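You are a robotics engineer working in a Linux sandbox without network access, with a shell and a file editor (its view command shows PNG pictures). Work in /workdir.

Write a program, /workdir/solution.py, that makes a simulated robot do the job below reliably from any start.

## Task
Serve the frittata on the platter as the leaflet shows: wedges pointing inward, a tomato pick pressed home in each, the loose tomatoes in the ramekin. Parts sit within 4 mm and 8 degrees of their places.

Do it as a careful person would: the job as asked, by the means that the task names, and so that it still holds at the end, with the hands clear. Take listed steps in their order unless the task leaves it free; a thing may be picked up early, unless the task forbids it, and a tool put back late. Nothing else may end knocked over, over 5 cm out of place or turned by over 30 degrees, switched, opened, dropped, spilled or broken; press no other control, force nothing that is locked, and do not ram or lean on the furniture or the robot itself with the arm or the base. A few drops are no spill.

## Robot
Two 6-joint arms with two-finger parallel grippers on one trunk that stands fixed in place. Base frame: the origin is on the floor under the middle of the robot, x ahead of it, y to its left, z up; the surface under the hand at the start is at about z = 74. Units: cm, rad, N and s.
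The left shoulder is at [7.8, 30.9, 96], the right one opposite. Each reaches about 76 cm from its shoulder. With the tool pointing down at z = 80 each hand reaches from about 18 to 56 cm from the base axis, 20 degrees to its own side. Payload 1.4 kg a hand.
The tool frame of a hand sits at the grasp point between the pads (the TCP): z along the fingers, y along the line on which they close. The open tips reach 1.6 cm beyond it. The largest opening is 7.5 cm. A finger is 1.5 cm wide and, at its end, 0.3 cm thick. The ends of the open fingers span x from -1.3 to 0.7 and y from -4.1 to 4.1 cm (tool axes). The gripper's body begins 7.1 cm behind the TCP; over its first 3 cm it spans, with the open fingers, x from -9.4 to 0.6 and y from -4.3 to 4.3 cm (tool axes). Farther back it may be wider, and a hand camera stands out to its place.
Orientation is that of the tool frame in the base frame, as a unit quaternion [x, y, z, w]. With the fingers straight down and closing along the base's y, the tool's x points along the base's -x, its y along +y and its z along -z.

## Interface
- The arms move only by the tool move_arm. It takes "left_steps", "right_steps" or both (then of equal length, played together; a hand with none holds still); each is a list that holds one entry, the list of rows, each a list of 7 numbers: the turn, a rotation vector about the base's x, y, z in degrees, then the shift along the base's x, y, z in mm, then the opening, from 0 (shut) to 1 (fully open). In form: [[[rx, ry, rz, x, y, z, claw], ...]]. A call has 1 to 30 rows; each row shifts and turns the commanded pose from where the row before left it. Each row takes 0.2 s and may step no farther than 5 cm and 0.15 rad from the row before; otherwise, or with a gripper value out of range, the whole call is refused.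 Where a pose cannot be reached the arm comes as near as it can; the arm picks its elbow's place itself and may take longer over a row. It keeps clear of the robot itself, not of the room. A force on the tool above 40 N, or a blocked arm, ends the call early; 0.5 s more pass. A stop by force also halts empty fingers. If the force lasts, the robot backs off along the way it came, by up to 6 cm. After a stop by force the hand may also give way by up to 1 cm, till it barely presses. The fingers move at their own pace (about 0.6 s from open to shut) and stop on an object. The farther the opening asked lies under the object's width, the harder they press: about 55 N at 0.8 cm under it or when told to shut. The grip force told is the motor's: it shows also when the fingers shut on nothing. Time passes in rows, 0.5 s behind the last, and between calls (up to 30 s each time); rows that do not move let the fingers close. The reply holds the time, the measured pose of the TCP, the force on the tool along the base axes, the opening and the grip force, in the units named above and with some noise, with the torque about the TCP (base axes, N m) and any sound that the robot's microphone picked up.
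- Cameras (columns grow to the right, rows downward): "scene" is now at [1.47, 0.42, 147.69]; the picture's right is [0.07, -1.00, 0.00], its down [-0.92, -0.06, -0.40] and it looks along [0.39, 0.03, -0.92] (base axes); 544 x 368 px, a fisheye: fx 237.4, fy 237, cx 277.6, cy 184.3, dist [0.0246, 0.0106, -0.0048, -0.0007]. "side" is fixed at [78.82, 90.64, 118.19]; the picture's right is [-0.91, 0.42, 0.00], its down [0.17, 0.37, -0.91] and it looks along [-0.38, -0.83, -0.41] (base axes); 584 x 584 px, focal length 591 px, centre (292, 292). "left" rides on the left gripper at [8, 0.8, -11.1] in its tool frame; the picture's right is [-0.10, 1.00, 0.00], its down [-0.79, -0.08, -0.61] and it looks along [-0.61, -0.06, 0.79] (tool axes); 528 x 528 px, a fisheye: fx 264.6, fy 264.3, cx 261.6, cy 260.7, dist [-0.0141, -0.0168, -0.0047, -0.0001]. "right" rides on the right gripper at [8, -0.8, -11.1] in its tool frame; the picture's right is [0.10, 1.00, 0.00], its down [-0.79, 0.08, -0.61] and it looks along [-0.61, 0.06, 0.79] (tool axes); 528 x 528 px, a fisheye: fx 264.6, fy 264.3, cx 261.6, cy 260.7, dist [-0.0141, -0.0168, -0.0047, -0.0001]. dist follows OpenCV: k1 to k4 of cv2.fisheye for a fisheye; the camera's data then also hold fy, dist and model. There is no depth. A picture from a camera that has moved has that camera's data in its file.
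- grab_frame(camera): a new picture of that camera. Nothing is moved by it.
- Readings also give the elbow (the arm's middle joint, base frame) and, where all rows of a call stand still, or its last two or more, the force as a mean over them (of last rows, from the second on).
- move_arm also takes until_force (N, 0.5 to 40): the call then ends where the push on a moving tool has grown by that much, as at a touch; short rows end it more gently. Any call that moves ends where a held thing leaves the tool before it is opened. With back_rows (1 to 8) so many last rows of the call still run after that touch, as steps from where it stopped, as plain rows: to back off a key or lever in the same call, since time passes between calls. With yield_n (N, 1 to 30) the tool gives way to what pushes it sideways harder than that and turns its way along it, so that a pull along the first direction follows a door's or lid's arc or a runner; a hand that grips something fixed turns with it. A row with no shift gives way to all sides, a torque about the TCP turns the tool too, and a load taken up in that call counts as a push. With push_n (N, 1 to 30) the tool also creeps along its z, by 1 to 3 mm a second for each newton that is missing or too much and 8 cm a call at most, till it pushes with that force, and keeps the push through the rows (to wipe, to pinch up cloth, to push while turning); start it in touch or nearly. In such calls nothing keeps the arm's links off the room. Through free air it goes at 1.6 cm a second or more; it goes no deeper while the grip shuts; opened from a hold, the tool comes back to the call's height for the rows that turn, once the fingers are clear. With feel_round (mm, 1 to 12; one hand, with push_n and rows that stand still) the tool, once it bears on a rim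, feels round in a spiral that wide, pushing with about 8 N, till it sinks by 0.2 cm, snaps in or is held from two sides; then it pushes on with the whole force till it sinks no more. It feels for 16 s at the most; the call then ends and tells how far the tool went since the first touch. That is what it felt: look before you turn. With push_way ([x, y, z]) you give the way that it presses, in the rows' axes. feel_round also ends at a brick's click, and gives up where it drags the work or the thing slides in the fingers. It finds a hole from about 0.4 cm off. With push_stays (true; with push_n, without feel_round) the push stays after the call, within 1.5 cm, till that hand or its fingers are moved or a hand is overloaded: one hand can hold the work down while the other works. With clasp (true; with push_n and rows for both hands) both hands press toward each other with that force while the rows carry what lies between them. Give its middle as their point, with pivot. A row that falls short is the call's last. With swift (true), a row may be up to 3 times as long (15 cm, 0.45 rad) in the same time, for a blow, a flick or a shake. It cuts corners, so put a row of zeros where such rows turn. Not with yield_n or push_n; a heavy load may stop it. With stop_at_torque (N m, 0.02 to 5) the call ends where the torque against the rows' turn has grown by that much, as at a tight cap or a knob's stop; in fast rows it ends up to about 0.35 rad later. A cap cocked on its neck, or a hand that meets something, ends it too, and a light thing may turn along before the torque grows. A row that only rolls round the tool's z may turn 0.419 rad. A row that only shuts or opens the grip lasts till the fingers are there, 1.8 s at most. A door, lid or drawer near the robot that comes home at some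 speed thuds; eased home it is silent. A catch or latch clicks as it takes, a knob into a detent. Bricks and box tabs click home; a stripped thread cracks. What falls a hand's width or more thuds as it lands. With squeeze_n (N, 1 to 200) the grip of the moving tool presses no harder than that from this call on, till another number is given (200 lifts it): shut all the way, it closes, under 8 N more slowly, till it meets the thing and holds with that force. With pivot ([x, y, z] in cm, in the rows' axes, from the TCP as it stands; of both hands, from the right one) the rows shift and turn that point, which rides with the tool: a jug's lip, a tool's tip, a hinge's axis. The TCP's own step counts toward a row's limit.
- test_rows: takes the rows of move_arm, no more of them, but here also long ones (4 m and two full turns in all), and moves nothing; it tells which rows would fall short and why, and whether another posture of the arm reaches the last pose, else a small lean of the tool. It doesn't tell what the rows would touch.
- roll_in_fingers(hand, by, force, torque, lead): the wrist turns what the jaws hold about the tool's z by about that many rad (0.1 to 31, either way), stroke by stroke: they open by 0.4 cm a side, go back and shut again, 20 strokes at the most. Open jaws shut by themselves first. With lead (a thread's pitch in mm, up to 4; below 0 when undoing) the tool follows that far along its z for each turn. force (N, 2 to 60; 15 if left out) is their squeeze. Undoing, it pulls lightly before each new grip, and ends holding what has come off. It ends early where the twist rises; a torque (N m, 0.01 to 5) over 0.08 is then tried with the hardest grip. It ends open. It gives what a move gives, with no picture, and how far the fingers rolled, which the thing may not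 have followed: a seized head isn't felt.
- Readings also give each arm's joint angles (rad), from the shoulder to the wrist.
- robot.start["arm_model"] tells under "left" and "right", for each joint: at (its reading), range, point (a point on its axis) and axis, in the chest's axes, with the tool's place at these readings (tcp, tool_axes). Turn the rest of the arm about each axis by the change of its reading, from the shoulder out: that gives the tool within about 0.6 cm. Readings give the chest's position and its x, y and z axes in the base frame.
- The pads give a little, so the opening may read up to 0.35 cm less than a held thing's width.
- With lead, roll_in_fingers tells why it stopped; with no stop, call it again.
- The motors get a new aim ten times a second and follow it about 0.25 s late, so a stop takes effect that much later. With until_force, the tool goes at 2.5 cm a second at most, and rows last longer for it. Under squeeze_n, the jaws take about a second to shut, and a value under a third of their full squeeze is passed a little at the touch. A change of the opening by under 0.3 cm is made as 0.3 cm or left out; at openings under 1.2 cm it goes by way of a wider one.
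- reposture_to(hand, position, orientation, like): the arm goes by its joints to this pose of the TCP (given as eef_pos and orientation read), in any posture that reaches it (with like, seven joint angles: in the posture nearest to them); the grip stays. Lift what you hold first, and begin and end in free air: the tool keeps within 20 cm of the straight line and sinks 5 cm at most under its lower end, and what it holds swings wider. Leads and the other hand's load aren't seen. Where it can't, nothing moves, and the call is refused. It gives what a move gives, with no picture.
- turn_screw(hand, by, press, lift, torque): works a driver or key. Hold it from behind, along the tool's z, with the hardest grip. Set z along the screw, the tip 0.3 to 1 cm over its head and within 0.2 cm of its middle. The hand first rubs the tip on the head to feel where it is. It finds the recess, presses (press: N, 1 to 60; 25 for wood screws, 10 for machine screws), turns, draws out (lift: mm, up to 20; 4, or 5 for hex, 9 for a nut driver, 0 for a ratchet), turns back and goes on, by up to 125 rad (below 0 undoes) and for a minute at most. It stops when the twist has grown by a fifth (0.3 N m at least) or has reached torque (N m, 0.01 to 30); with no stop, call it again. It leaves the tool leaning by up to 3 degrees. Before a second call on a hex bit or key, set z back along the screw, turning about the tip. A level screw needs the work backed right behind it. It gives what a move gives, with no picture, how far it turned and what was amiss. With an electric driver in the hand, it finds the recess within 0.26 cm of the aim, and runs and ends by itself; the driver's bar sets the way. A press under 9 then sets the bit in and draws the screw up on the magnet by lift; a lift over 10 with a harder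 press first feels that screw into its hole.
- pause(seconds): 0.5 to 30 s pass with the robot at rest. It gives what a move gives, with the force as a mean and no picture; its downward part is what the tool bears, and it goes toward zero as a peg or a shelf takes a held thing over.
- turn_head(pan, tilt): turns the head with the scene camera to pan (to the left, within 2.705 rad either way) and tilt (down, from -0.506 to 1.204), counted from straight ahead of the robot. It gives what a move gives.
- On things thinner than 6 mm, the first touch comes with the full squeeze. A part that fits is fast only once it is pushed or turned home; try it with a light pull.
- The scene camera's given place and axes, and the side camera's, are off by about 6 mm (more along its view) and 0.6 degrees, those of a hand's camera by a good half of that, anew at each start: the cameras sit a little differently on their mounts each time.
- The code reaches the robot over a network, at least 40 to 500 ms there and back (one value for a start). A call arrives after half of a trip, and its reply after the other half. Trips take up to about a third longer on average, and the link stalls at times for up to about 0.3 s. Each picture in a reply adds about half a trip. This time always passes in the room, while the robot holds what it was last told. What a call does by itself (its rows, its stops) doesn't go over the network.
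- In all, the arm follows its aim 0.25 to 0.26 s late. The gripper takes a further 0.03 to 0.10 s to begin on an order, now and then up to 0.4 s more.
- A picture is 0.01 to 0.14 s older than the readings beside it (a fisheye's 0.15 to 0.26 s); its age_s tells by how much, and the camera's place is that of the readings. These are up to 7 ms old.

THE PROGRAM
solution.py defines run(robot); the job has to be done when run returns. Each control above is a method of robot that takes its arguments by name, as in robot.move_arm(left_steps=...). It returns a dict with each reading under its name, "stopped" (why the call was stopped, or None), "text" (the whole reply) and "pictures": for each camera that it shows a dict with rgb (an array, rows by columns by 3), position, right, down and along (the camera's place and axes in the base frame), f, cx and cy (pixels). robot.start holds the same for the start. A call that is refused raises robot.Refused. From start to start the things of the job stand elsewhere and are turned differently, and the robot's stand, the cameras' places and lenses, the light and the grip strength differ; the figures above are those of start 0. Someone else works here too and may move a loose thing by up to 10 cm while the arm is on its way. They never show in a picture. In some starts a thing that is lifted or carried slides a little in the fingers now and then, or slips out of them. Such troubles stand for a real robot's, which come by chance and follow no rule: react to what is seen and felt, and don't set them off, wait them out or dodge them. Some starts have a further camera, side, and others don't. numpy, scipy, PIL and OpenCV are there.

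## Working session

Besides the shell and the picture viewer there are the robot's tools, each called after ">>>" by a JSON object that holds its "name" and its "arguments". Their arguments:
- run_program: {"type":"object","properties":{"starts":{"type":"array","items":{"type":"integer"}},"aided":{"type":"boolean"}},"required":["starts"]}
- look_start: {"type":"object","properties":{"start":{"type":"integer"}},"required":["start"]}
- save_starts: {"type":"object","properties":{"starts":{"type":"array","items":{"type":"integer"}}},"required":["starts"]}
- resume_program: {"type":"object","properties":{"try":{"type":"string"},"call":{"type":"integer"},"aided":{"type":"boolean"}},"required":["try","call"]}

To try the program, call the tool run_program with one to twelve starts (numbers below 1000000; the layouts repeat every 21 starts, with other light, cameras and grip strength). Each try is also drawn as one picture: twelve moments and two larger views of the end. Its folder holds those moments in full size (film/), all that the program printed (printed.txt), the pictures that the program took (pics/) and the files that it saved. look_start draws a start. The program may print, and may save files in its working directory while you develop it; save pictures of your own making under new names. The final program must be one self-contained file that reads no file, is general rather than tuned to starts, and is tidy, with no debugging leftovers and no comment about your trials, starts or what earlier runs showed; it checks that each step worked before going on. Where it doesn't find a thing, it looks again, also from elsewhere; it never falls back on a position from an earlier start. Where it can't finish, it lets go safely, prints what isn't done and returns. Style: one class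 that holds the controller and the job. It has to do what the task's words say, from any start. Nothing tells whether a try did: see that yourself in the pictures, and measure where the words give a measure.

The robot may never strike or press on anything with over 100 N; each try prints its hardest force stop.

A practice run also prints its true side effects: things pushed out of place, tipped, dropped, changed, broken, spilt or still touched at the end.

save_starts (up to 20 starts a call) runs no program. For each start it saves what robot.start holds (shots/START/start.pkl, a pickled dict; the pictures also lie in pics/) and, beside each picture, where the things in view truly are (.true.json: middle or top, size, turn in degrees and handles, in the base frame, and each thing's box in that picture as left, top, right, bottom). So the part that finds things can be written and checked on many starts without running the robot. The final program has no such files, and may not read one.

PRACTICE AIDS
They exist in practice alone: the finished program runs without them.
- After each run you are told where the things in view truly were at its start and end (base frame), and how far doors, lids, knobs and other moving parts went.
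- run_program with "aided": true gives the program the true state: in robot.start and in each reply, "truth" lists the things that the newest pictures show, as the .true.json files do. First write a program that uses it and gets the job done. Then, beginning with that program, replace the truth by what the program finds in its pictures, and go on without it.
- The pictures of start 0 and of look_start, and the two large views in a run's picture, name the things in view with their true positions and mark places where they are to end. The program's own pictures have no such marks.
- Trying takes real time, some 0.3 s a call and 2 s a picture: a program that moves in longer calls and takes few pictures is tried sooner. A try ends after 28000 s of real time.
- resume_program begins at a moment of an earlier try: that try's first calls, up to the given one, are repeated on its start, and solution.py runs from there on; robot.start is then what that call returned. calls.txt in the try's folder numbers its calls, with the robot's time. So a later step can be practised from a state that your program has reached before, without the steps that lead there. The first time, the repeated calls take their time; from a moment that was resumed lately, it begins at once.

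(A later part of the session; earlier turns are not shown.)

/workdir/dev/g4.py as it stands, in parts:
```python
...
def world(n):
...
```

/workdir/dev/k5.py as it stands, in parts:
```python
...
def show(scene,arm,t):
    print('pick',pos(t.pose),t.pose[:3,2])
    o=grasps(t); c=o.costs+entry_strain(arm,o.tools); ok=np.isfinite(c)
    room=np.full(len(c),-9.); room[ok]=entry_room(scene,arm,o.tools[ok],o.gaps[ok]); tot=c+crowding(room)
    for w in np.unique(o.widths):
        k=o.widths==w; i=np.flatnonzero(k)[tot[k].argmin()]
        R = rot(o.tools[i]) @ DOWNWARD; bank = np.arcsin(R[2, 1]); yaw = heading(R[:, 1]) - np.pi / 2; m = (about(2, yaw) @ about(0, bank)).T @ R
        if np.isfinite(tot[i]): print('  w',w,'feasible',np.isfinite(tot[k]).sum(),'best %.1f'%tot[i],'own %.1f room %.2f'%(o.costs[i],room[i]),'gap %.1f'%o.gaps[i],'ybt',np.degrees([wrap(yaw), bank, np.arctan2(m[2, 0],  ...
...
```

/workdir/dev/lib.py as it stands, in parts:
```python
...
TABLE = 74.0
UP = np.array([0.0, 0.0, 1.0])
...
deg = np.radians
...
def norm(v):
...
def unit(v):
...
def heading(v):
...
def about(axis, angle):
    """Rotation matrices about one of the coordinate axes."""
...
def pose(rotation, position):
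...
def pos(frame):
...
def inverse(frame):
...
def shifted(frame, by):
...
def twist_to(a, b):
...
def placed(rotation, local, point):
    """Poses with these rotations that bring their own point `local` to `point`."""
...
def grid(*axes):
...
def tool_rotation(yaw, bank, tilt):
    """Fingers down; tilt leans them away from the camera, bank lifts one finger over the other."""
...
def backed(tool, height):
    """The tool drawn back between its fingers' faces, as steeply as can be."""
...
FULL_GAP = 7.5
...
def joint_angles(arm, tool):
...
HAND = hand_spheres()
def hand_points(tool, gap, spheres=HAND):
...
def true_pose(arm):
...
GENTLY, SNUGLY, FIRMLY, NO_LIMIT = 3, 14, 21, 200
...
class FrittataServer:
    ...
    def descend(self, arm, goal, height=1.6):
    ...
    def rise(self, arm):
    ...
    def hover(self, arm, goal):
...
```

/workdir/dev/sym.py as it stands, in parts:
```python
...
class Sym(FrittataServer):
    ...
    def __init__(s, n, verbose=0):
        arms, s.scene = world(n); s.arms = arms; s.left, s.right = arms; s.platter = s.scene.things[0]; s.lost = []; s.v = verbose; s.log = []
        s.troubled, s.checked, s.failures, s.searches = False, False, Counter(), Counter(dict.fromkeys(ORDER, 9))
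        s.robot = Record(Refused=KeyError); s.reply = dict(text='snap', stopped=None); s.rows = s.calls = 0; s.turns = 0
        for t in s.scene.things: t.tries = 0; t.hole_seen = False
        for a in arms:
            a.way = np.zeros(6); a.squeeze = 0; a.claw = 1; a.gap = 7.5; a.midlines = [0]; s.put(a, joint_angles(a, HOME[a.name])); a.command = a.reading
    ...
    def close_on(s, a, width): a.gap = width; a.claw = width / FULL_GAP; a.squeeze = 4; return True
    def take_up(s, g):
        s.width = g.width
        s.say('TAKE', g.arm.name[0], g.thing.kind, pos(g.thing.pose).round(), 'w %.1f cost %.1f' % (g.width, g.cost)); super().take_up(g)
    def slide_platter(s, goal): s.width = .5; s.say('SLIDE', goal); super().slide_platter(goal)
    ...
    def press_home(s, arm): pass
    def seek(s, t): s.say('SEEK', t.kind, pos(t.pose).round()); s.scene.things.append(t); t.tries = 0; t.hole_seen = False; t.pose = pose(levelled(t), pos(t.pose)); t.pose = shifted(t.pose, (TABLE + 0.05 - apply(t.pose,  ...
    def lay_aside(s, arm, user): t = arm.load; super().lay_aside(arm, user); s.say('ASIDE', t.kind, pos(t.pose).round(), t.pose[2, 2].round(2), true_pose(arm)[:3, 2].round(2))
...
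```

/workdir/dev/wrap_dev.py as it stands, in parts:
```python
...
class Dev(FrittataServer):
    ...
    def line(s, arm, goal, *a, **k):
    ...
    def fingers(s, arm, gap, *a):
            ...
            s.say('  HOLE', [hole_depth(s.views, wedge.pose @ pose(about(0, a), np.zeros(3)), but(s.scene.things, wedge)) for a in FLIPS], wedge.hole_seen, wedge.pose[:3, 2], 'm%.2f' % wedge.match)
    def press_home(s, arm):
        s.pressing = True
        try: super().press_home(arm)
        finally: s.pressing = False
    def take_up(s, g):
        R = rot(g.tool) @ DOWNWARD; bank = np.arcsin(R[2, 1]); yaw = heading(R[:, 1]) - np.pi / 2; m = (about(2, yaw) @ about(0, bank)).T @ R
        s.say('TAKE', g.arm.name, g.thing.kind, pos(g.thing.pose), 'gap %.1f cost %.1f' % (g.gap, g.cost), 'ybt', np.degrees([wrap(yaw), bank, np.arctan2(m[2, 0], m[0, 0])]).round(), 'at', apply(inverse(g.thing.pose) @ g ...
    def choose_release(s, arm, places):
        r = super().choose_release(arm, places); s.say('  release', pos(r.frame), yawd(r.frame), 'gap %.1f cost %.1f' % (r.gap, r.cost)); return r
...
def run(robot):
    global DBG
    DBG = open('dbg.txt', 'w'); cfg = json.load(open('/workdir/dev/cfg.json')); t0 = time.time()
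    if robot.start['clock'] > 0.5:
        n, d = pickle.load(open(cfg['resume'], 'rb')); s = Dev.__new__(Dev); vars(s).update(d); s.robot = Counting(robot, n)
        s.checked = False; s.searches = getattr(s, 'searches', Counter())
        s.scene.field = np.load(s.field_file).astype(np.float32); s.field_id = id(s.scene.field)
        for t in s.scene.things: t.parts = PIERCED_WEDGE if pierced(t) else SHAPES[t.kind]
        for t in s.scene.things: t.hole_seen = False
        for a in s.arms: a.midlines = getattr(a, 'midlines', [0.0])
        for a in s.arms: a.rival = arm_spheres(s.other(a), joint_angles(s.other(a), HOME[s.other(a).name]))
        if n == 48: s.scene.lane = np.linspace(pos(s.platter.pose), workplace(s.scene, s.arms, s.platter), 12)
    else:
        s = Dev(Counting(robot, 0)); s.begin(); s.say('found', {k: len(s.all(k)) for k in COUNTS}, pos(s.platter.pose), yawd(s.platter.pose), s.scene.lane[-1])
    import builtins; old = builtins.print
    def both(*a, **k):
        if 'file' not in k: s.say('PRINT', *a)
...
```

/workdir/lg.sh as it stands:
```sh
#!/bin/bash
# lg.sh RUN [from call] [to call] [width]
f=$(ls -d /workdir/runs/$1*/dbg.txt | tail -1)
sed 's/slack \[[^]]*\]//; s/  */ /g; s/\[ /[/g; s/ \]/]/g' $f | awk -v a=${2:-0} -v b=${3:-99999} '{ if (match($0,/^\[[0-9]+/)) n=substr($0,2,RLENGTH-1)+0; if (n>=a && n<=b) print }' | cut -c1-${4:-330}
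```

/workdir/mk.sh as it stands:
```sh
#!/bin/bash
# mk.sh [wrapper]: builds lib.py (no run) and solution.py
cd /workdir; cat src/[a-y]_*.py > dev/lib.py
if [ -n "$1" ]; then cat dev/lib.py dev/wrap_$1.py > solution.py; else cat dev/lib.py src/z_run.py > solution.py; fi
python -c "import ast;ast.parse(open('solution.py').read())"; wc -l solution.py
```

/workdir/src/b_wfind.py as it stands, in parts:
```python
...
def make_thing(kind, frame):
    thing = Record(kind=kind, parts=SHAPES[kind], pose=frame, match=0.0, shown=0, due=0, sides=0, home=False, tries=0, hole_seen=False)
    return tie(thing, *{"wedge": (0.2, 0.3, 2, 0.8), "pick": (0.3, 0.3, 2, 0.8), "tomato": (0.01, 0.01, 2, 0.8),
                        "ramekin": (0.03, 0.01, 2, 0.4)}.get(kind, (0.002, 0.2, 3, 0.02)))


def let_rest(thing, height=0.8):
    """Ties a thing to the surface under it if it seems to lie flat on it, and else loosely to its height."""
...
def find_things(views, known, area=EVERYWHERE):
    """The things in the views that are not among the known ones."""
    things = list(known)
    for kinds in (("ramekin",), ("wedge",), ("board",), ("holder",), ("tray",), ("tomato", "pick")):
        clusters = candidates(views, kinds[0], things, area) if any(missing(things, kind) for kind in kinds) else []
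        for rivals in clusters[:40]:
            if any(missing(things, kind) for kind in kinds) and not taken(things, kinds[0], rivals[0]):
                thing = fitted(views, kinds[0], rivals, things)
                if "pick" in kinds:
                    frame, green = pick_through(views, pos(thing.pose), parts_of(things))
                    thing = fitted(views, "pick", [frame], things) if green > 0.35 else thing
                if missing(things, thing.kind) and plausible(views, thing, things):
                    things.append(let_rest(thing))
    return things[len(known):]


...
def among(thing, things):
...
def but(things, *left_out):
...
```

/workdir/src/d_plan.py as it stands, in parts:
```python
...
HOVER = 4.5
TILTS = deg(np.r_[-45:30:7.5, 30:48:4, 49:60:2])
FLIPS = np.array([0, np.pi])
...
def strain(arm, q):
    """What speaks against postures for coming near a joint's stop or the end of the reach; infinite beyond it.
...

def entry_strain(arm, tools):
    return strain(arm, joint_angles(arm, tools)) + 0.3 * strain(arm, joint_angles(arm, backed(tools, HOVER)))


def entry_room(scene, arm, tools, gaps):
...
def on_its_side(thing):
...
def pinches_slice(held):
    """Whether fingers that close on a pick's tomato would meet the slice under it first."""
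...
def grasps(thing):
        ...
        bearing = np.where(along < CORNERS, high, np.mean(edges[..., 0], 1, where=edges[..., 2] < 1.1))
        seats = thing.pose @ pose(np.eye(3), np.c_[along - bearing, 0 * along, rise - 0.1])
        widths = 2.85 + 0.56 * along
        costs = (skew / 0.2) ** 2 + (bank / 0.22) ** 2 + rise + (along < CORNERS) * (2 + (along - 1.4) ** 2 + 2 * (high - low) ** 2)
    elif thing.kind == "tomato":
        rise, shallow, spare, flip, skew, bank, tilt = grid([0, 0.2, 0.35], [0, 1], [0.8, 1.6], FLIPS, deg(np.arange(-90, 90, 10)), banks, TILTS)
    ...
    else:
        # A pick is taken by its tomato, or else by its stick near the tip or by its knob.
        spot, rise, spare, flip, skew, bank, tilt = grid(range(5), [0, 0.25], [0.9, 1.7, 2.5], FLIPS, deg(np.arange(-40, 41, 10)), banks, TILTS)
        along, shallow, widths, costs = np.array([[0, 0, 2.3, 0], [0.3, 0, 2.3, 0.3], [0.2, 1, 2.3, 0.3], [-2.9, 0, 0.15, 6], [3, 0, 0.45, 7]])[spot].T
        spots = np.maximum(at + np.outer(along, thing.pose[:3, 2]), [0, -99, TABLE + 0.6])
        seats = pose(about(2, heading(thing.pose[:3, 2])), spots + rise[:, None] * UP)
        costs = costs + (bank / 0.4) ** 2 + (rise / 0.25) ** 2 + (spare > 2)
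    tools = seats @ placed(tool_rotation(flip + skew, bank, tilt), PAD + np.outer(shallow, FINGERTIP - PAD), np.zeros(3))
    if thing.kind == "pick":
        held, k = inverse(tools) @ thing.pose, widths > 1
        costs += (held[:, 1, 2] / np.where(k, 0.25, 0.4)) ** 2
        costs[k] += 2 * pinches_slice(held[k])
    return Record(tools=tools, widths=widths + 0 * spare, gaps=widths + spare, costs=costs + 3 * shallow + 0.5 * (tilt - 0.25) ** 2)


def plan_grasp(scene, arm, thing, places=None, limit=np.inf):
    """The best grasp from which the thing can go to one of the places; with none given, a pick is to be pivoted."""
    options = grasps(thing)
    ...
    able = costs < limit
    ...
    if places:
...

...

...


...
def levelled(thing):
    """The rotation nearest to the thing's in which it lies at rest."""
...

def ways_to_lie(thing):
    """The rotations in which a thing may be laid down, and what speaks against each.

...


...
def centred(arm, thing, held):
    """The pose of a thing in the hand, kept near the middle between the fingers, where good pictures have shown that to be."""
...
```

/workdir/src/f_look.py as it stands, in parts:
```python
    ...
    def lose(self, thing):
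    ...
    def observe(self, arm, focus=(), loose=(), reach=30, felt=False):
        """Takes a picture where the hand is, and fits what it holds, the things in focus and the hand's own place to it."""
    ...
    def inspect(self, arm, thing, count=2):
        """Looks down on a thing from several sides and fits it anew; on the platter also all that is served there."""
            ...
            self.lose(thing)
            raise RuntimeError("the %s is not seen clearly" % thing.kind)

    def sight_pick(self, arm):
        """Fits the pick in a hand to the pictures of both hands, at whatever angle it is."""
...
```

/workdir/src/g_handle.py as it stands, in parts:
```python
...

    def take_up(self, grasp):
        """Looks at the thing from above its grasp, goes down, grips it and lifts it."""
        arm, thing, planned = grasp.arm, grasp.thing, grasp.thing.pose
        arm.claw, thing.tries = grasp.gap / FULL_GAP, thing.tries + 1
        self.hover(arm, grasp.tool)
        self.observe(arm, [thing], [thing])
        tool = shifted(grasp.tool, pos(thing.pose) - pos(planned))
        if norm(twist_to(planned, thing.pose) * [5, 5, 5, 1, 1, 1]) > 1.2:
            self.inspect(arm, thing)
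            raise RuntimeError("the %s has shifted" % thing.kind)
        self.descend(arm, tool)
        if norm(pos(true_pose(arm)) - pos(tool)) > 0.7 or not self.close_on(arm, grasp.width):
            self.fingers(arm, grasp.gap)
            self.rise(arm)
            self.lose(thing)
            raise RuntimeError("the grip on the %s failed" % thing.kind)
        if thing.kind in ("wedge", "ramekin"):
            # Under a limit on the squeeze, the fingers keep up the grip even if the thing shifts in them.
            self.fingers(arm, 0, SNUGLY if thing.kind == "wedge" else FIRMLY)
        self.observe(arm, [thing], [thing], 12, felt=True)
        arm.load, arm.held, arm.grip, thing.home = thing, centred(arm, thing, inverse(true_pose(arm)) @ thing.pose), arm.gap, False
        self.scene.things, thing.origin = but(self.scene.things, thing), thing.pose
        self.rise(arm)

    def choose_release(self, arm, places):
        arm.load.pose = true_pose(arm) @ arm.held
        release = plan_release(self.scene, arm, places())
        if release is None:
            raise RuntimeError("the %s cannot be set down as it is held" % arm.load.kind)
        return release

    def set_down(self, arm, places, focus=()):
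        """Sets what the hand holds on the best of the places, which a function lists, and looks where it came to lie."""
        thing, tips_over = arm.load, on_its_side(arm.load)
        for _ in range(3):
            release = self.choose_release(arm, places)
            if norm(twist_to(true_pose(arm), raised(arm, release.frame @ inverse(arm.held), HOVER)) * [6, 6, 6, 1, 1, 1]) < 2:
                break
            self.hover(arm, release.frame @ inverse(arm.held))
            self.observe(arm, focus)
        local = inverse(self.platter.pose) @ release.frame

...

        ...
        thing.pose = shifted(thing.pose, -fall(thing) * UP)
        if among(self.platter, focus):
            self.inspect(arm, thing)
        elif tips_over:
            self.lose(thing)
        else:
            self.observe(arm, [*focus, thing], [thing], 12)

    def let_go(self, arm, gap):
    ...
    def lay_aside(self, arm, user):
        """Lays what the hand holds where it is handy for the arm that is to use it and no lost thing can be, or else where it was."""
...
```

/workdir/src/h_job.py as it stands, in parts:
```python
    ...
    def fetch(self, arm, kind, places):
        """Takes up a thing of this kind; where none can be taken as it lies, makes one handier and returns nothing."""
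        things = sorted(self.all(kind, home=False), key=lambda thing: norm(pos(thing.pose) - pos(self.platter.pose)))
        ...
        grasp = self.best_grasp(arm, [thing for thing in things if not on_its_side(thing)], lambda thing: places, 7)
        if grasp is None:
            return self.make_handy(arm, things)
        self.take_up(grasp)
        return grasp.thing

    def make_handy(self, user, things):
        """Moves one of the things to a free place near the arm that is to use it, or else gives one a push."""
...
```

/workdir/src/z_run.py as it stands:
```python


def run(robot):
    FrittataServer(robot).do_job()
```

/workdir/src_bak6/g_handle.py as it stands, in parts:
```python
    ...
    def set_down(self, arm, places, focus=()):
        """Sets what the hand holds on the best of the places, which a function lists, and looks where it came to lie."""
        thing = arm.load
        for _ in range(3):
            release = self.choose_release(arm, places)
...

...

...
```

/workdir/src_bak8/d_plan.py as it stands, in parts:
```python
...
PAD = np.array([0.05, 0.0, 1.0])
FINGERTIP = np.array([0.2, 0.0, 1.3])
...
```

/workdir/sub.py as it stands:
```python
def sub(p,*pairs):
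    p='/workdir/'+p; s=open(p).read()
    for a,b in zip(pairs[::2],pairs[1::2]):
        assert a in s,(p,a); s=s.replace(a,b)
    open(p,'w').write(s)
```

```bash
cd /workdir/dev; python k6.py 043_start6 434;  python k6.py 043_start9 701 814; cd ..; ./lg.sh 043_start9 1100 1135 250 | grep -v "settle\|line lack"; ./lg.sh 043_start9 1205 1242 250 | grep -v "settle\|line lack"
```

```text
434 [ 0.44 -0.12  0.08 -0.01  0.03  0.01] 0.6710526315789473 76
701 [-0.19 -0.49  1.27 -0.11 -0.03 -0.02] 0.8163265306122449 49
814 [ 1.1  -1.2  -1.46 -0.35  0.04 -0.02] 0.8735632183908046 87
[1101 2750s] INSPECT wedge d [-0.13 0.06 1.3 -0.1 0.01 -0.01] m0.85/307 local [-0.11 0.1 -0.01] 1 platter [42.98 1.62 74.] 0.3 elev [88, 59]
[1101 2750s] STEP 41 {'ramekin': 1, 'tomato': 4, 'wedge': 5, 'pick': 0} 1 real 2824
[1101 2750s] TAKE right pick [26.64 25.47 75.23] gap 4.0 cost 5.4 ybt [77. 8. 49.] at [-0. 0. -0.]
[1101 2750s] PARK
[1105 2767s] obs r | pick [26.53 25.94 75.2] 170.4 d[6.77 13.23 0.57 -0.11 0.46 -0.03] m0.73/51 true [26.8, 25.3, 75.2] 84.0/97
[1107 2774s] PARK
[1109 2777s] INSPECT pick d [-0.59 7.81 2.81 0.01 -0.19 -0.01] m0.96/123 local [-16.33 24.21 1.2] 26 platter [42.98 1.62 74.] 0.3 elev [57, 70]
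[1109 2777s] PRINT trying again: the pick has shifted
[1109 2777s] STEP 42 {'ramekin': 1, 'tomato': 4, 'wedge': 6, 'pick': 0} 1 real 2846
[1109 2777s] RECOVER
[1109 2777s] TAKE right pick [26.54 25.75 75.19] gap 4.0 cost 7.2 ybt [83. 0. 49.] at [0. -0. -0.]
[1109 2777s] PARK
[1112 2789s] obs r | pick [26.5 26.07 75.2] 167.2 d[2.61 -4.93 -3.13 -0.04 0.32 0.01] m0.71/52 true [26.8, 25.3, 75.2] 84.0/97
[1115 2796s] fingers 2.29 (2.32, 3.3)
[1116 2796s] obs r | pick [26.72 25.13 75.19] 178.4 d[-6.92 11.01 -1.44 0.23 -0.94 -0.01] m0.59/39 true [26.8, 25.2, 75.2] 111.0/97
[1117 2800s] PIVOT
[1117 2800s] PARK
[1122 2815s] SIGHT [0.78 0.16 0.37] b154->154 y-0.23 at [43.29 -6.43 89.5] tilt 142 true [43.8, -6.4, 89.5] 51.0/136 hs [0. 0. 0. 0. 0. 0.]
[1122 2815s] PRINT trying again: the pick is not seen in the hand
[1122 2815s] STEP 43 {'ramekin': 1, 'tomato': 4, 'wedge': 6, 'pick': 0} 1 real 2883
[1122 2815s] RECOVER
[1122 2815s] LAY_ASIDE
[1122 2815s] SET_DOWN
[1122 2815s] release [33. -22. 77.03] 162.9 gap 4.1 cost 8.8
[1122 2815s] PARK
[1126 2832s] obs r | HELD [0.78 0.07 0.39] at [33.01 -22.06 81.42] d[-5.56 -0. -3.24 -0. -0.08 0.02] m0.97/34 b154 true [33.6, -22.0, 81.4] 37.0/135
[1126 2832s] release [33. -22. 77.03] 162.9 gap 4.1 cost 8.1
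[1130 2842s] fingers 4.12 (4.12, 0.1)
[1132 2845s] obs r | pick [33. -22. 77.03] 162.9 d[0. 0. 0. 0. 0. 0.] m0.29/38 true [32.9, -22.0, 75.2] 94.0/95
[1132 2845s] PRINT trying again: the pick is not where it was
[1132 2845s] STEP 44 {'ramekin': 1, 'tomato': 4, 'wedge': 6, 'pick': 0} 1 real 2912
[1132 2845s] RECOVER
[1132 2845s] SEEK
[1205 3050s] obs l | pick [28.65 -17.62 75.19] 40.7 d[-3.83 11.86 -0.02 -0.35 0.38 -0.06] m0.95/57 true [32.0, -31.8, 75.2] -177.0/105
[1205 3050s] STEP 46 {'ramekin': 1, 'tomato': 4, 'wedge': 6, 'pick': 0} 2 real 3134
[1205 3050s] TAKE right pick [28.65 -17.62 75.19] gap 4.0 cost 0.1 ybt [-56. 0. 7.] at [0. 0. -0.]
[1205 3050s] PARK
[1209 3065s] obs r | pick [28.58 -17.39 75.19] 40.6 d[2.43 -3.08 0.03 -0.07 0.23 -0.01] m0.97/60 true [32.0, -31.8, 75.2] -177.0/105
[1212 3072s] fingers 2.29 (2.32, 2.5)
[1213 3072s] obs r | pick [28.63 -17.4 75.19] 39.7 d[-0.55 0.41 -0.8 0.05 -0.01 0.01] m0.96/50 true [32.0, -31.8, 75.2] -177.0/105
[1214 3075s] PIVOT
[1214 3075s] PARK
[1220 3093s] SIGHT [0.12 0.03 0.95] b106->106 y0.01 at [43.76 -5.97 90.05] tilt 96 true [43.1, 11.8, 79.1] -109.0/0 hs [1.66 0.35 0.2 0.13 0.66 -0.04]
[1225 3107s] fingers 0.00 21 (2.15, 19.1)
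[1227 3107s] SIGHT [0.05 0.06 1.02] b106->41 y0.02 at [43.81 -5.8 90.02] tilt 31 true [43.1, 11.8, 79.1] -109.0/0 hs [3.11 0.72 0.77 0.42 1.27 0.19]
[1227 3107s] PARK
[1229 3118s] PIERCE
[1229 3118s] release [51.82 -3.59 79.27] 137.7 gap 4.0 cost 0.4
[1231 3122s] obs r | wedge [50.67 -2.9 76.12] -27.4 d[0. 0. 0. 0. 0. 0.] m0.28/100 true [50.7, -2.7, 77.7] -30.0/23 | HELD [0.05 0.06 1.02] at [51.79 -3.51 85.18] d[0. 0. 0. 0. 0. 0.] m0.96/50 b41 true [43.1, 11.8, 79.1] -109.0/0
[1231 3122s] PRINT trying again: the wedge is not where it was
[1231 3122s] STEP 47 {'ramekin': 1, 'tomato': 4, 'wedge': 5, 'pick': 0} 2 real 3206
[1231 3122s] RECOVER
[1231 3122s] LAY_ASIDE
[1231 3122s] SET_DOWN
[1231 3122s] release [33. -20. 77.88] 167.5 gap 4.0 cost 9.1
[1233 3129s] obs r | HELD [0.04 0.05 1.02] at [33.07 -19.95 82.48] d[0.83 0. -0.98 -0.01 -0.01 0.01] m0.68/47 b41 true [32.0, -31.8, 75.2] -177.0/105
[1233 3129s] release [33. -20. 77.88] 167.5 gap 4.0 cost 8.3
[1238 3142s] fingers 3.95 (3.97, 0.1)
[1240 3145s] obs r | pick [33. -20. 77.88] 167.5 d[0. 0. 0. 0. 0. 0.] m0.10/63 true [32.0, -31.8, 75.2] -177.0/105
[1240 3145s] PRINT trying again: the pick is not where it was
[1240 3145s] STEP 48 {'ramekin': 1, 'tomato': 4, 'wedge': 5, 'pick': 0} 2 real 3228
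[1240 3145s] RECOVER
[1240 3145s] SEEK
```

```bash
cd /workdir; python - <<'E'
from sub import sub
sub('src/b_wfind.py',"home=False, tries=0, hole_seen=False)","tries=0,\n                   home=False, inspected=False, hole_seen=False)",
'''                    things.append(let_rest(thing))
''','''                    thing.pose = let_rest(thing).anchor
                    things.append(thing)
''')
sub('src/d_plan.py','''def entry_strain(arm, tools):
    return strain(arm, joint_angles(arm, tools)) + 0.3 * strain(arm, joint_angles(arm, backed(tools, HOVER)))
''','''def entry_strain(arm, tools):
    above = strain(arm, joint_angles(arm, backed(tools, HOVER)))
    return strain(arm, joint_angles(arm, tools)) + 0.3 * (np.minimum(above, 10) if arm.load else above)
''',
'''def ways_to_lie(thing):''','''def topples(thing):
    """Whether a thing that is let go in this pose falls over."""
    return thing.kind in ("wedge", "pick") and norm(twist_to(thing.pose, pose(levelled(thing), pos(thing.pose)))) > deg(16)


def ways_to_lie(thing):''',
'''def plan_grasp(scene''','''def has_shifted(thing, before):
    """Whether a thing lies so differently that a grasp does not fit any more; a pick's lean does not matter."""
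    tilt = 5 * (thing.kind != "pick")
    return norm(twist_to(before, thing.pose) * [tilt, tilt, 5, 1, 1, 1]) > 1.2


def plan_grasp(scene''')
sub('src/f_look.py','''            raise RuntimeError("the %s is not seen clearly" % thing.kind)
''','''            raise RuntimeError("the %s is not seen clearly" % thing.kind)
        thing.inspected = True
''')
s=open('src/g_handle.py').read()
a=s.index('    def take_up(');b=s.index('    def choose_release')
s=s[:a]+'''    def take_up(self, grasp):
        """Looks at the thing from above its grasp, goes down, grips it and lifts it; tells whether it did.

        A flat look tells too little of the distance, so for such a grasp the thing is inspected first and planned for anew.
        """
        arm, thing, planned = grasp.arm, grasp.thing, grasp.thing.pose
        if not thing.inspected and unit(pos(backed(grasp.tool, HOVER) @ arm.seat) - pos(planned))[2] < 0.6:
            self.inspect(arm, thing)
            return False
        arm.claw, thing.tries = grasp.gap / FULL_GAP, thing.tries + 1
        self.hover(arm, grasp.tool)
        self.observe(arm, [thing], [] if thing.inspected else [thing])
        if has_shifted(thing, planned):
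            self.inspect(arm, thing)
            raise RuntimeError("the %s has shifted" % thing.kind)
        if not self.grip(grasp, shifted(grasp.tool, pos(thing.pose) - pos(planned))):
            self.fingers(arm, grasp.gap)
            self.rise(arm)
            self.lose(thing)
            raise RuntimeError("the grip on the %s failed" % thing.kind)
        self.observe(arm, [thing], [thing], 12, felt=True)
        arm.load, arm.held, arm.grip = thing, centred(arm, thing, inverse(true_pose(arm)) @ thing.pose), arm.gap
        self.scene.things, thing.origin, thing.home, thing.inspected = but(self.scene.things, thing), thing.pose, False, False
        self.rise(arm)
        return True

    def grip(self, grasp, tool):
        """Goes down to this pose, or onto the table if that is just below, and closes the fingers; tells whether they hold the thing."""
        arm, squeeze = grasp.arm, {"wedge": SNUGLY, "ramekin": FIRMLY}.get(grasp.thing.kind)
        self.descend(arm, tool)
        if hand_points(tool, grasp.gap)[:, 2].min() < TABLE + 0.2:
            self.line(arm, shifted(tool, -0.4 * UP), touching=True)
        if norm(pos(true_pose(arm)) - pos(tool)) > 0.7 or not self.close_on(arm, grasp.width):
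            return False
        least = 0.9 * arm.gap - 0.15
        if squeeze:
            # Under a limit on the squeeze, the fingers keep up the grip even if the thing shifts in them.
            self.fingers(arm, 0, squeeze)
        return arm.gap > least

'''+s[b:]
open('src/g_handle.py','w').write(s)
sub('src/g_handle.py','''        thing, tips_over = arm.load, on_its_side(arm.load)
''','''        thing = arm.load
''','''        if among(self.platter, focus):
            self.inspect(arm, thing)
        elif tips_over:
            self.lose(thing)
        else:
            self.observe(arm, [*focus, thing], [thing], 12)
''','''        if topples(thing):
            self.lose(thing)
        elif among(self.platter, focus):
            self.inspect(arm, thing)
        else:
            self.observe(arm, [*focus, thing], [thing], 12)
''')
sub('src/h_job.py','''        self.take_up(grasp)
        return grasp.thing
''','''        return self.take_up(grasp)
''','''makes one handier and returns nothing.''','''makes one handier. Tells whether the hand holds one.''',
'''        if grasp is None:
            return self.make_handy(arm, things)
        return self.take_up(grasp)
''','''        if grasp is None:
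            self.make_handy(arm, things)
        return bool(grasp) and self.take_up(grasp)
''',
'''            self.take_up(grasp)
            return self.lay_aside(grasp.arm, user)
''','''            if self.take_up(grasp):
                self.lay_aside(grasp.arm, user)
            return
''')
sub('dev/wrap_dev.py',"PAD)); super().take_up(g)","PAD), 'I' * g.thing.inspected); return super().take_up(g)","t.hole_seen = False","t.hole_seen = False; t.inspected = getattr(t, 'inspected', False)")
sub('dev/sym.py',"g.cost)); super().take_up(g)","g.cost)); return super().take_up(g)","t.tries = 0; t.hole_seen = False\n","t.tries = 0; t.hole_seen = t.inspected = False\n","    def press_home","    def inspect(s, arm, thing, *a): thing.shown = 99; thing.match = 1; super().inspect(arm, thing, *a)\n    def press_home","t.tries = 0; t.hole_seen = False; t.pose","t.tries = 0; t.hole_seen = t.inspected = False; t.pose")
E
./mk.sh dev; cd dev; cat > k7.py <<'E'
from k5 import *
for n in (6,13,14):
    arms,scene=world(n)
    for t in scene.things:
        if t.kind=='pick' and t.pose[0,3]>70:
            for d in (.4,.4,.4):
                t.pose=shifted(t.pose,[d,0,0]); print(n,end=' '); show(Record(things=[t],field=scene.field,lane=None),arms[1],t)
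E
python k7.py
```

```text
2440 solution.py
6 pick [ 78.35 -29.23  75.23] [-0.96 -0.01 -0.26]
  w 0.45 feasible 12 best 10.7 own 8.2 room 0.27 gap 1.4 ybt [ 1.  0. 51.] pad [-2.89 -0.04 -0.38] elbow 0.47
  w 2.3 feasible 30 best 9.6 own 5.0 room 0.13 gap 3.2 ybt [-19.  24.  53.] pad [0.   0.   0.25] elbow 0.32
6 pick [ 78.75 -29.23  75.23] [-0.96 -0.01 -0.26]
  w 0.45 feasible 9 best 11.2 own 8.2 room 0.27 gap 1.4 ybt [ 1.  0. 51.] pad [-2.89 -0.04 -0.38] elbow 0.40
  w 2.3 feasible 13 best 11.4 own 8.3 room 0.35 gap 3.2 ybt [-19.  24.  53.] pad [-0.37 -0.07  0.47] elbow 0.32
6 pick [ 79.15 -29.23  75.23] [-0.96 -0.01 -0.26]
  w 0.45 feasible 3 best 12.2 own 8.2 room 0.27 gap 1.4 ybt [ 1.  0. 51.] pad [-2.89 -0.04 -0.38] elbow 0.32
  w 2.3 feasible 3 best 13.1 own 9.3 room 0.17 gap 3.2 ybt [-19.  32.  53.] pad [-0.39 -0.1   0.45] elbow 0.37
13 pick [ 79.28 -30.06  75.18] [ 0.73  0.65 -0.21]
  w 0.15 feasible 87 best 9.8 own 8.3 room 0.39 gap 1.8 ybt [ 42. -32.  53.] pad [-2.12 -1.88  0.6 ] elbow 0.48
13 pick [ 79.68 -30.06  75.18] [ 0.73  0.65 -0.21]
  w 0.15 feasible 57 best 10.2 own 8.3 room 0.39 gap 1.8 ybt [ 42. -32.  53.] pad [-2.12 -1.88  0.6 ] elbow 0.41
13 pick [ 80.08 -30.06  75.18] [ 0.73  0.65 -0.21]
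  w 0.15 feasible 32 best 10.9 own 8.3 room 0.39 gap 1.8 ybt [ 42. -32.  53.] pad [-2.12 -1.88  0.6 ] elbow 0.33
14 pick [ 78.53 -35.36  75.17] [-0.82  0.51 -0.25]
  w 0.45 feasible 3 best 13.9 own 9.7 room 0.27 gap 2.1 ybt [-2.  0. 51.] pad [-2.46  1.54 -0.32] elbow 0.29
  w 2.3 feasible 2 best 9.0 own 5.8 room 0.37 gap 3.2 ybt [-32.  24.  53.] pad [-0.36  0.08  0.47] elbow 0.29
14 pick [ 78.93 -35.36  75.17] [-0.82  0.51 -0.25]
14 pick [ 79.33 -35.36  75.17] [-0.82  0.51 -0.25]
```

```bash
cd /workdir; python - <<'E'
from sub import sub
sub('src/d_plan.py','''        # A pick is taken by its tomato, or else by its stick near the tip or by its knob.
        spot, rise, spare, flip, skew, bank, tilt = grid(range(5), [0, 0.25], [0.9, 1.7, 2.5], FLIPS, deg(np.arange(-40, 41, 10)), banks, TILTS)
        along, shallow, widths, costs = np.array([[0, 0, 2.3, 0], [0.3, 0, 2.3, 0.3], [0.2, 1, 2.3, 0.3], [-2.9, 0, 0.15, 6], [3, 0, 0.45, 7]])[spot].T
        spots = np.maximum(at + np.outer(along, thing.pose[:3, 2]), [0, -99, TABLE + 0.6])
        seats = pose(about(2, heading(thing.pose[:3, 2])), spots + rise[:, None] * UP)
        costs = costs + (bank / 0.4) ** 2 + (rise / 0.25) ** 2 + (spare > 2)
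    tools = seats @ placed(tool_rotation(flip + skew, bank, tilt), PAD + np.outer(shallow, FINGERTIP - PAD), np.zeros(3))
    if thing.kind == "pick":
        held, k = inverse(tools) @ thing.pose, widths > 1
        costs += (held[:, 1, 2] / np.where(k, 0.25, 0.4)) ** 2
        costs[k] += 2 * pinches_slice(held[k])
''','''        # A pick is taken by its tomato, or else by its stick on either side, or by its knob.
        spot, rise, spare, flip, skew, bank, tilt = grid(range(6), [0, 0.25], [0.9, 1.7, 2.5], FLIPS, deg(np.arange(-40, 41, 10)), banks, TILTS)
        along, shallow, widths, costs = np.array([[0, 0, 2.3, 0], [0.3, 0, 2.3, 0.3], [0.2, 1, 2.3, 4],
                                                  [-2.9, 0, 0.15, 5], [2.4, 0, 0.15, 3], [3.2, 0, 0.45, 3]])[spot].T
        seats = pose(about(2, heading(thing.pose[:3, 2])), at + np.outer(along, thing.pose[:3, 2]) + rise[:, None] * UP)
        costs = costs + (bank / 0.4) ** 2 + (spare > 2)
    tools = seats @ placed(tool_rotation(flip + skew, bank, tilt), PAD + np.outer(shallow, FINGERTIP - PAD), np.zeros(3))
    if thing.kind == "pick":
        lift = np.maximum(TABLE + 0.03 - hand_points(tools, widths + spare, HAND[HAND[:, 2] > 1.5])[..., 2].min(1), 0)
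        tools, rise, k = shifted(tools, np.outer(lift, UP)), rise + lift, widths > 1
        held = inverse(tools) @ thing.pose
        costs += (held[:, 1, 2] / np.where(k, 0.25, 0.4)) ** 2 + np.where(rise < 0.55, (rise / 0.25) ** 2, np.inf)
        costs[k] += 2 * pinches_slice(held[k])
''')
E
./mk.sh dev; cd dev; sed -i 's/    for w in np.unique(o.widths):/    W=apply(inverse(t.pose)@o.tools,PAD)[:,2]; W=np.where(o.widths>1,0,np.where(o.widths>.3,3,2*np.sign(W)))\n    for w in np.unique(W):/; s/k=o.widths==w/k=W==w/' k5.py; sed -i 's/(.4,.4,.4)/(0,.5,.5,.5)/; s/(6,13,14)/(0,6,13,14)/' k7.py; python k7.py
```

```text
2442 solution.py
0 pick [ 74.65 -30.6   75.21] [ 0.87 -0.45 -0.19]
  w -2.0 feasible 1054 best 6.0 own 5.3 room 0.51 gap 1.8 ybt [-27.   0.  55.] pad [-2.54  1.3   0.54] elbow 0.60
  w 0.0 feasible 645 best 5.2 own 3.0 room 0.33 gap 4.0 ybt [-17.   8.  53.] pad [0. 0. 0.] elbow 0.44
0 pick [ 75.15 -30.6   75.21] [ 0.87 -0.45 -0.19]
  w -2.0 feasible 961 best 6.1 own 5.4 room 0.49 gap 1.8 ybt [-27.   8.  53.] pad [-2.54  1.3   0.54] elbow 0.63
  w 0.0 feasible 424 best 6.1 own 3.0 room 0.33 gap 4.0 ybt [-17.   8.  53.] pad [0. 0. 0.] elbow 0.34
0 pick [ 75.65 -30.6   75.21] [ 0.87 -0.45 -0.19]
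  w -2.0 feasible 847 best 6.3 own 5.4 room 0.49 gap 1.8 ybt [-27.   8.  53.] pad [-2.54  1.3   0.54] elbow 0.56
  w 0.0 feasible 263 best 7.0 own 3.8 room 0.29 gap 4.0 ybt [-27.  16.  53.] pad [0.   0.   0.25] elbow 0.34
0 pick [ 76.15 -30.6   75.21] [ 0.87 -0.45 -0.19]
  w -2.0 feasible 710 best 6.5 own 5.4 room 0.49 gap 1.8 ybt [-27.   8.  53.] pad [-2.54  1.3   0.54] elbow 0.49
  w 0.0 feasible 143 best 8.0 own 4.7 room 0.16 gap 3.2 ybt [-27.  24.  53.] pad [0.   0.   0.29] elbow 0.44
6 pick [ 77.95 -29.23  75.23] [-0.96 -0.01 -0.26]
  w 0.0 feasible 226 best 7.7 own 4.4 room 0.36 gap 3.2 ybt [-19.  16.  53.] pad [-0.29 -0.    0.17] elbow 0.31
  w 2.0 feasible 128 best 6.8 own 4.2 room 0.27 gap 1.1 ybt [ 1.  0. 51.] pad [-2.32 -0.03 -0.38] elbow 0.44
  w 3.0 feasible 86 best 8.7 own 5.8 room 0.16 gap 1.4 ybt [ 1.  0. 51.] pad [-3.09 -0.04 -0.44] elbow 0.56
6 pick [ 78.45 -29.23  75.23] [-0.96 -0.01 -0.26]
  w 0.0 feasible 122 best 10.0 own 5.1 room 0.13 gap 3.2 ybt [-19.  24.  53.] pad [0.   0.   0.26] elbow 0.29
  w 2.0 feasible 64 best 7.8 own 4.2 room 0.27 gap 1.1 ybt [ 1.  0. 51.] pad [-2.32 -0.03 -0.38] elbow 0.34
  w 3.0 feasible 72 best 9.0 own 5.8 room 0.16 gap 1.4 ybt [ 1.  0. 51.] pad [-3.09 -0.04 -0.44] elbow 0.49
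6 pick [ 78.95 -29.23  75.23] [-0.96 -0.01 -0.26]
  w 0.0 feasible 46 best 12.7 own 8.2 room 0.13 gap 3.2 ybt [-19.  32.  53.] pad [0.   0.   0.45] elbow 0.33
  w 2.0 feasible 18 best 10.8 own 6.5 room 0.12 gap 1.1 ybt [-9. 16. 51.] pad [-2.32 -0.03 -0.24] elbow 0.37
  w 3.0 feasible 34 best 9.6 own 5.8 room 0.16 gap 1.4 ybt [ 1.  0. 51.] pad [-3.09 -0.04 -0.44] elbow 0.40
6 pick [ 79.45 -29.23  75.23] [-0.96 -0.01 -0.26]
  w 0.0 feasible 18 best 15.7 own 11.7 room 0.13 gap 3.2 ybt [-29.  32.  53.] pad [-0.29 -0.    0.45] elbow 0.37
  w 2.0 feasible 4 best 13.0 own 8.2 room 0.10 gap 1.1 ybt [-9. 24. 51.] pad [-2.32 -0.03 -0.17] elbow 0.33
  w 3.0 feasible 4 best 12.5 own 8.1 room 0.16 gap 1.4 ybt [-9.  8. 51.] pad [-3.09 -0.04 -0.31] elbow 0.34
13 pick [ 78.88 -30.06  75.18] [ 0.73  0.65 -0.21]
  w -2.0 feasible 130 best 8.6 own 7.3 room 0.39 gap 1.8 ybt [ 42. -32.  53.] pad [-2.12 -1.88  0.6 ] elbow 0.54
13 pick [ 79.38 -30.06  75.18] [ 0.73  0.65 -0.21]
  w -2.0 feasible 76 best 8.9 own 7.3 room 0.39 gap 1.8 ybt [ 42. -32.  53.] pad [-2.12 -1.88  0.6 ] elbow 0.47
13 pick [ 79.88 -30.06  75.18] [ 0.73  0.65 -0.21]
  w -2.0 feasible 45 best 9.5 own 7.3 room 0.39 gap 1.8 ybt [ 42. -32.  53.] pad [-2.12 -1.88  0.6 ] elbow 0.37
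13 pick [ 80.38 -30.06  75.18] [ 0.73  0.65 -0.21]
  w -2.0 feasible 16 best 10.9 own 7.6 room 0.26 gap 1.1 ybt [ 32. -32.  53.] pad [-2.12 -1.88  0.6 ] elbow 0.34
14 pick [ 78.13 -35.36  75.17] [-0.82  0.51 -0.25]
  w 0.0 feasible 102 best 7.7 own 3.2 room 0.16 gap 3.2 ybt [-32.  24.  53.] pad [0.   0.   0.33] elbow 0.30
  w 2.0 feasible 52 best 10.0 own 6.7 room 0.16 gap 1.1 ybt [-22.  16.  51.] pad [-1.97  1.23 -0.18] elbow 0.44
  w 3.0 feasible 18 best 10.8 own 6.9 room 0.16 gap 1.4 ybt [-12.   0.  51.] pad [-2.63  1.64 -0.37] elbow 0.38
14 pick [ 78.63 -35.36  75.17] [-0.82  0.51 -0.25]
  w 0.0 feasible 50 best 10.2 own 6.7 room 0.16 gap 3.2 ybt [-32.  32.  53.] pad [0.   0.   0.51] elbow 0.40
  w 2.0 feasible 22 best 10.8 own 6.7 room 0.16 gap 1.1 ybt [-22.  16.  51.] pad [-1.97  1.23 -0.18] elbow 0.34
  w 3.0 feasible 6 best 12.4 own 7.7 room 0.16 gap 1.4 ybt [-2.  0. 51.] pad [-2.63  1.64 -0.37] elbow 0.31
14 pick [ 79.13 -35.36  75.17] [-0.82  0.51 -0.25]
  w 0.0 feasible 14 best 11.3 own 6.7 room 0.16 gap 3.2 ybt [-32.  32.  53.] pad [0.   0.   0.51] elbow 0.28
  w 2.0 feasible 8 best 11.9 own 8.4 room 0.14 gap 1.1 ybt [-32.  24.  51.] pad [-1.97  1.23 -0.1 ] elbow 0.42
14 pick [ 79.63 -35.36  75.17] [-0.82  0.51 -0.25]
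  w 2.0 feasible 2 best 12.8 own 8.4 room 0.14 gap 1.1 ybt [-32.  24.  51.] pad [-1.97  1.23 -0.1 ] elbow 0.32
```

```bash
cd /workdir; ls; wc -l src/*; cat dev/cfg.json; cat mk.sh; cat rs.sh; cat lg.sh
```

```text
dev
lg.sh
mk.sh
ov.py
pics
rs.sh
runs
sh.py
shots
solution.py
src
src_bak1
src_bak2
src_bak3
src_bak4
src_bak5
src_bak6
src_bak7
src_bak8
start0
sub.py
tl.py
v
   420 src/a_geometry.py
   263 src/b_views.py
   282 src/b_wfind.py
    90 src/c_room.py
   428 src/d_plan.py
   213 src/e_motion.py
   162 src/f_look.py
   226 src/g_handle.py
   213 src/h_job.py
     4 src/z_run.py
  2301 total
{"steps":70,"fails":10}
#!/bin/bash
# mk.sh [wrapper]: builds lib.py (no run) and solution.py
cd /workdir; cat src/[a-y]_*.py > dev/lib.py
if [ -n "$1" ]; then cat dev/lib.py dev/wrap_$1.py > solution.py; else cat dev/lib.py src/z_run.py > solution.py; fi
python -c "import ast;ast.parse(open('solution.py').read())"; wc -l solution.py
#!/bin/bash
# rs.sh RUN CALL [steps] [fails] [script]
cd /workdir; f=$(ls -d runs/$1*/ck/$(printf %04d $2).pkl); echo "{\"resume\":\"/workdir/$f\",\"steps\":${3:-200},\"fails\":${4:-2},\"script\":\"$5\"}" > dev/cfg.json; cat dev/cfg.json; ./mk.sh dev
#!/bin/bash
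# lg.sh RUN [from call] [to call] [width]
f=$(ls -d /workdir/runs/$1*/dbg.txt | tail -1)
sed 's/slack \[[^]]*\]//; s/  */ /g; s/\[ /[/g; s/ \]/]/g' $f | awk -v a=${2:-0} -v b=${3:-99999} '{ if (match($0,/^\[[0-9]+/)) n=substr($0,2,RLENGTH-1)+0; if (n>=a && n<=b) print }' | cut -c1-${4:-330}
```

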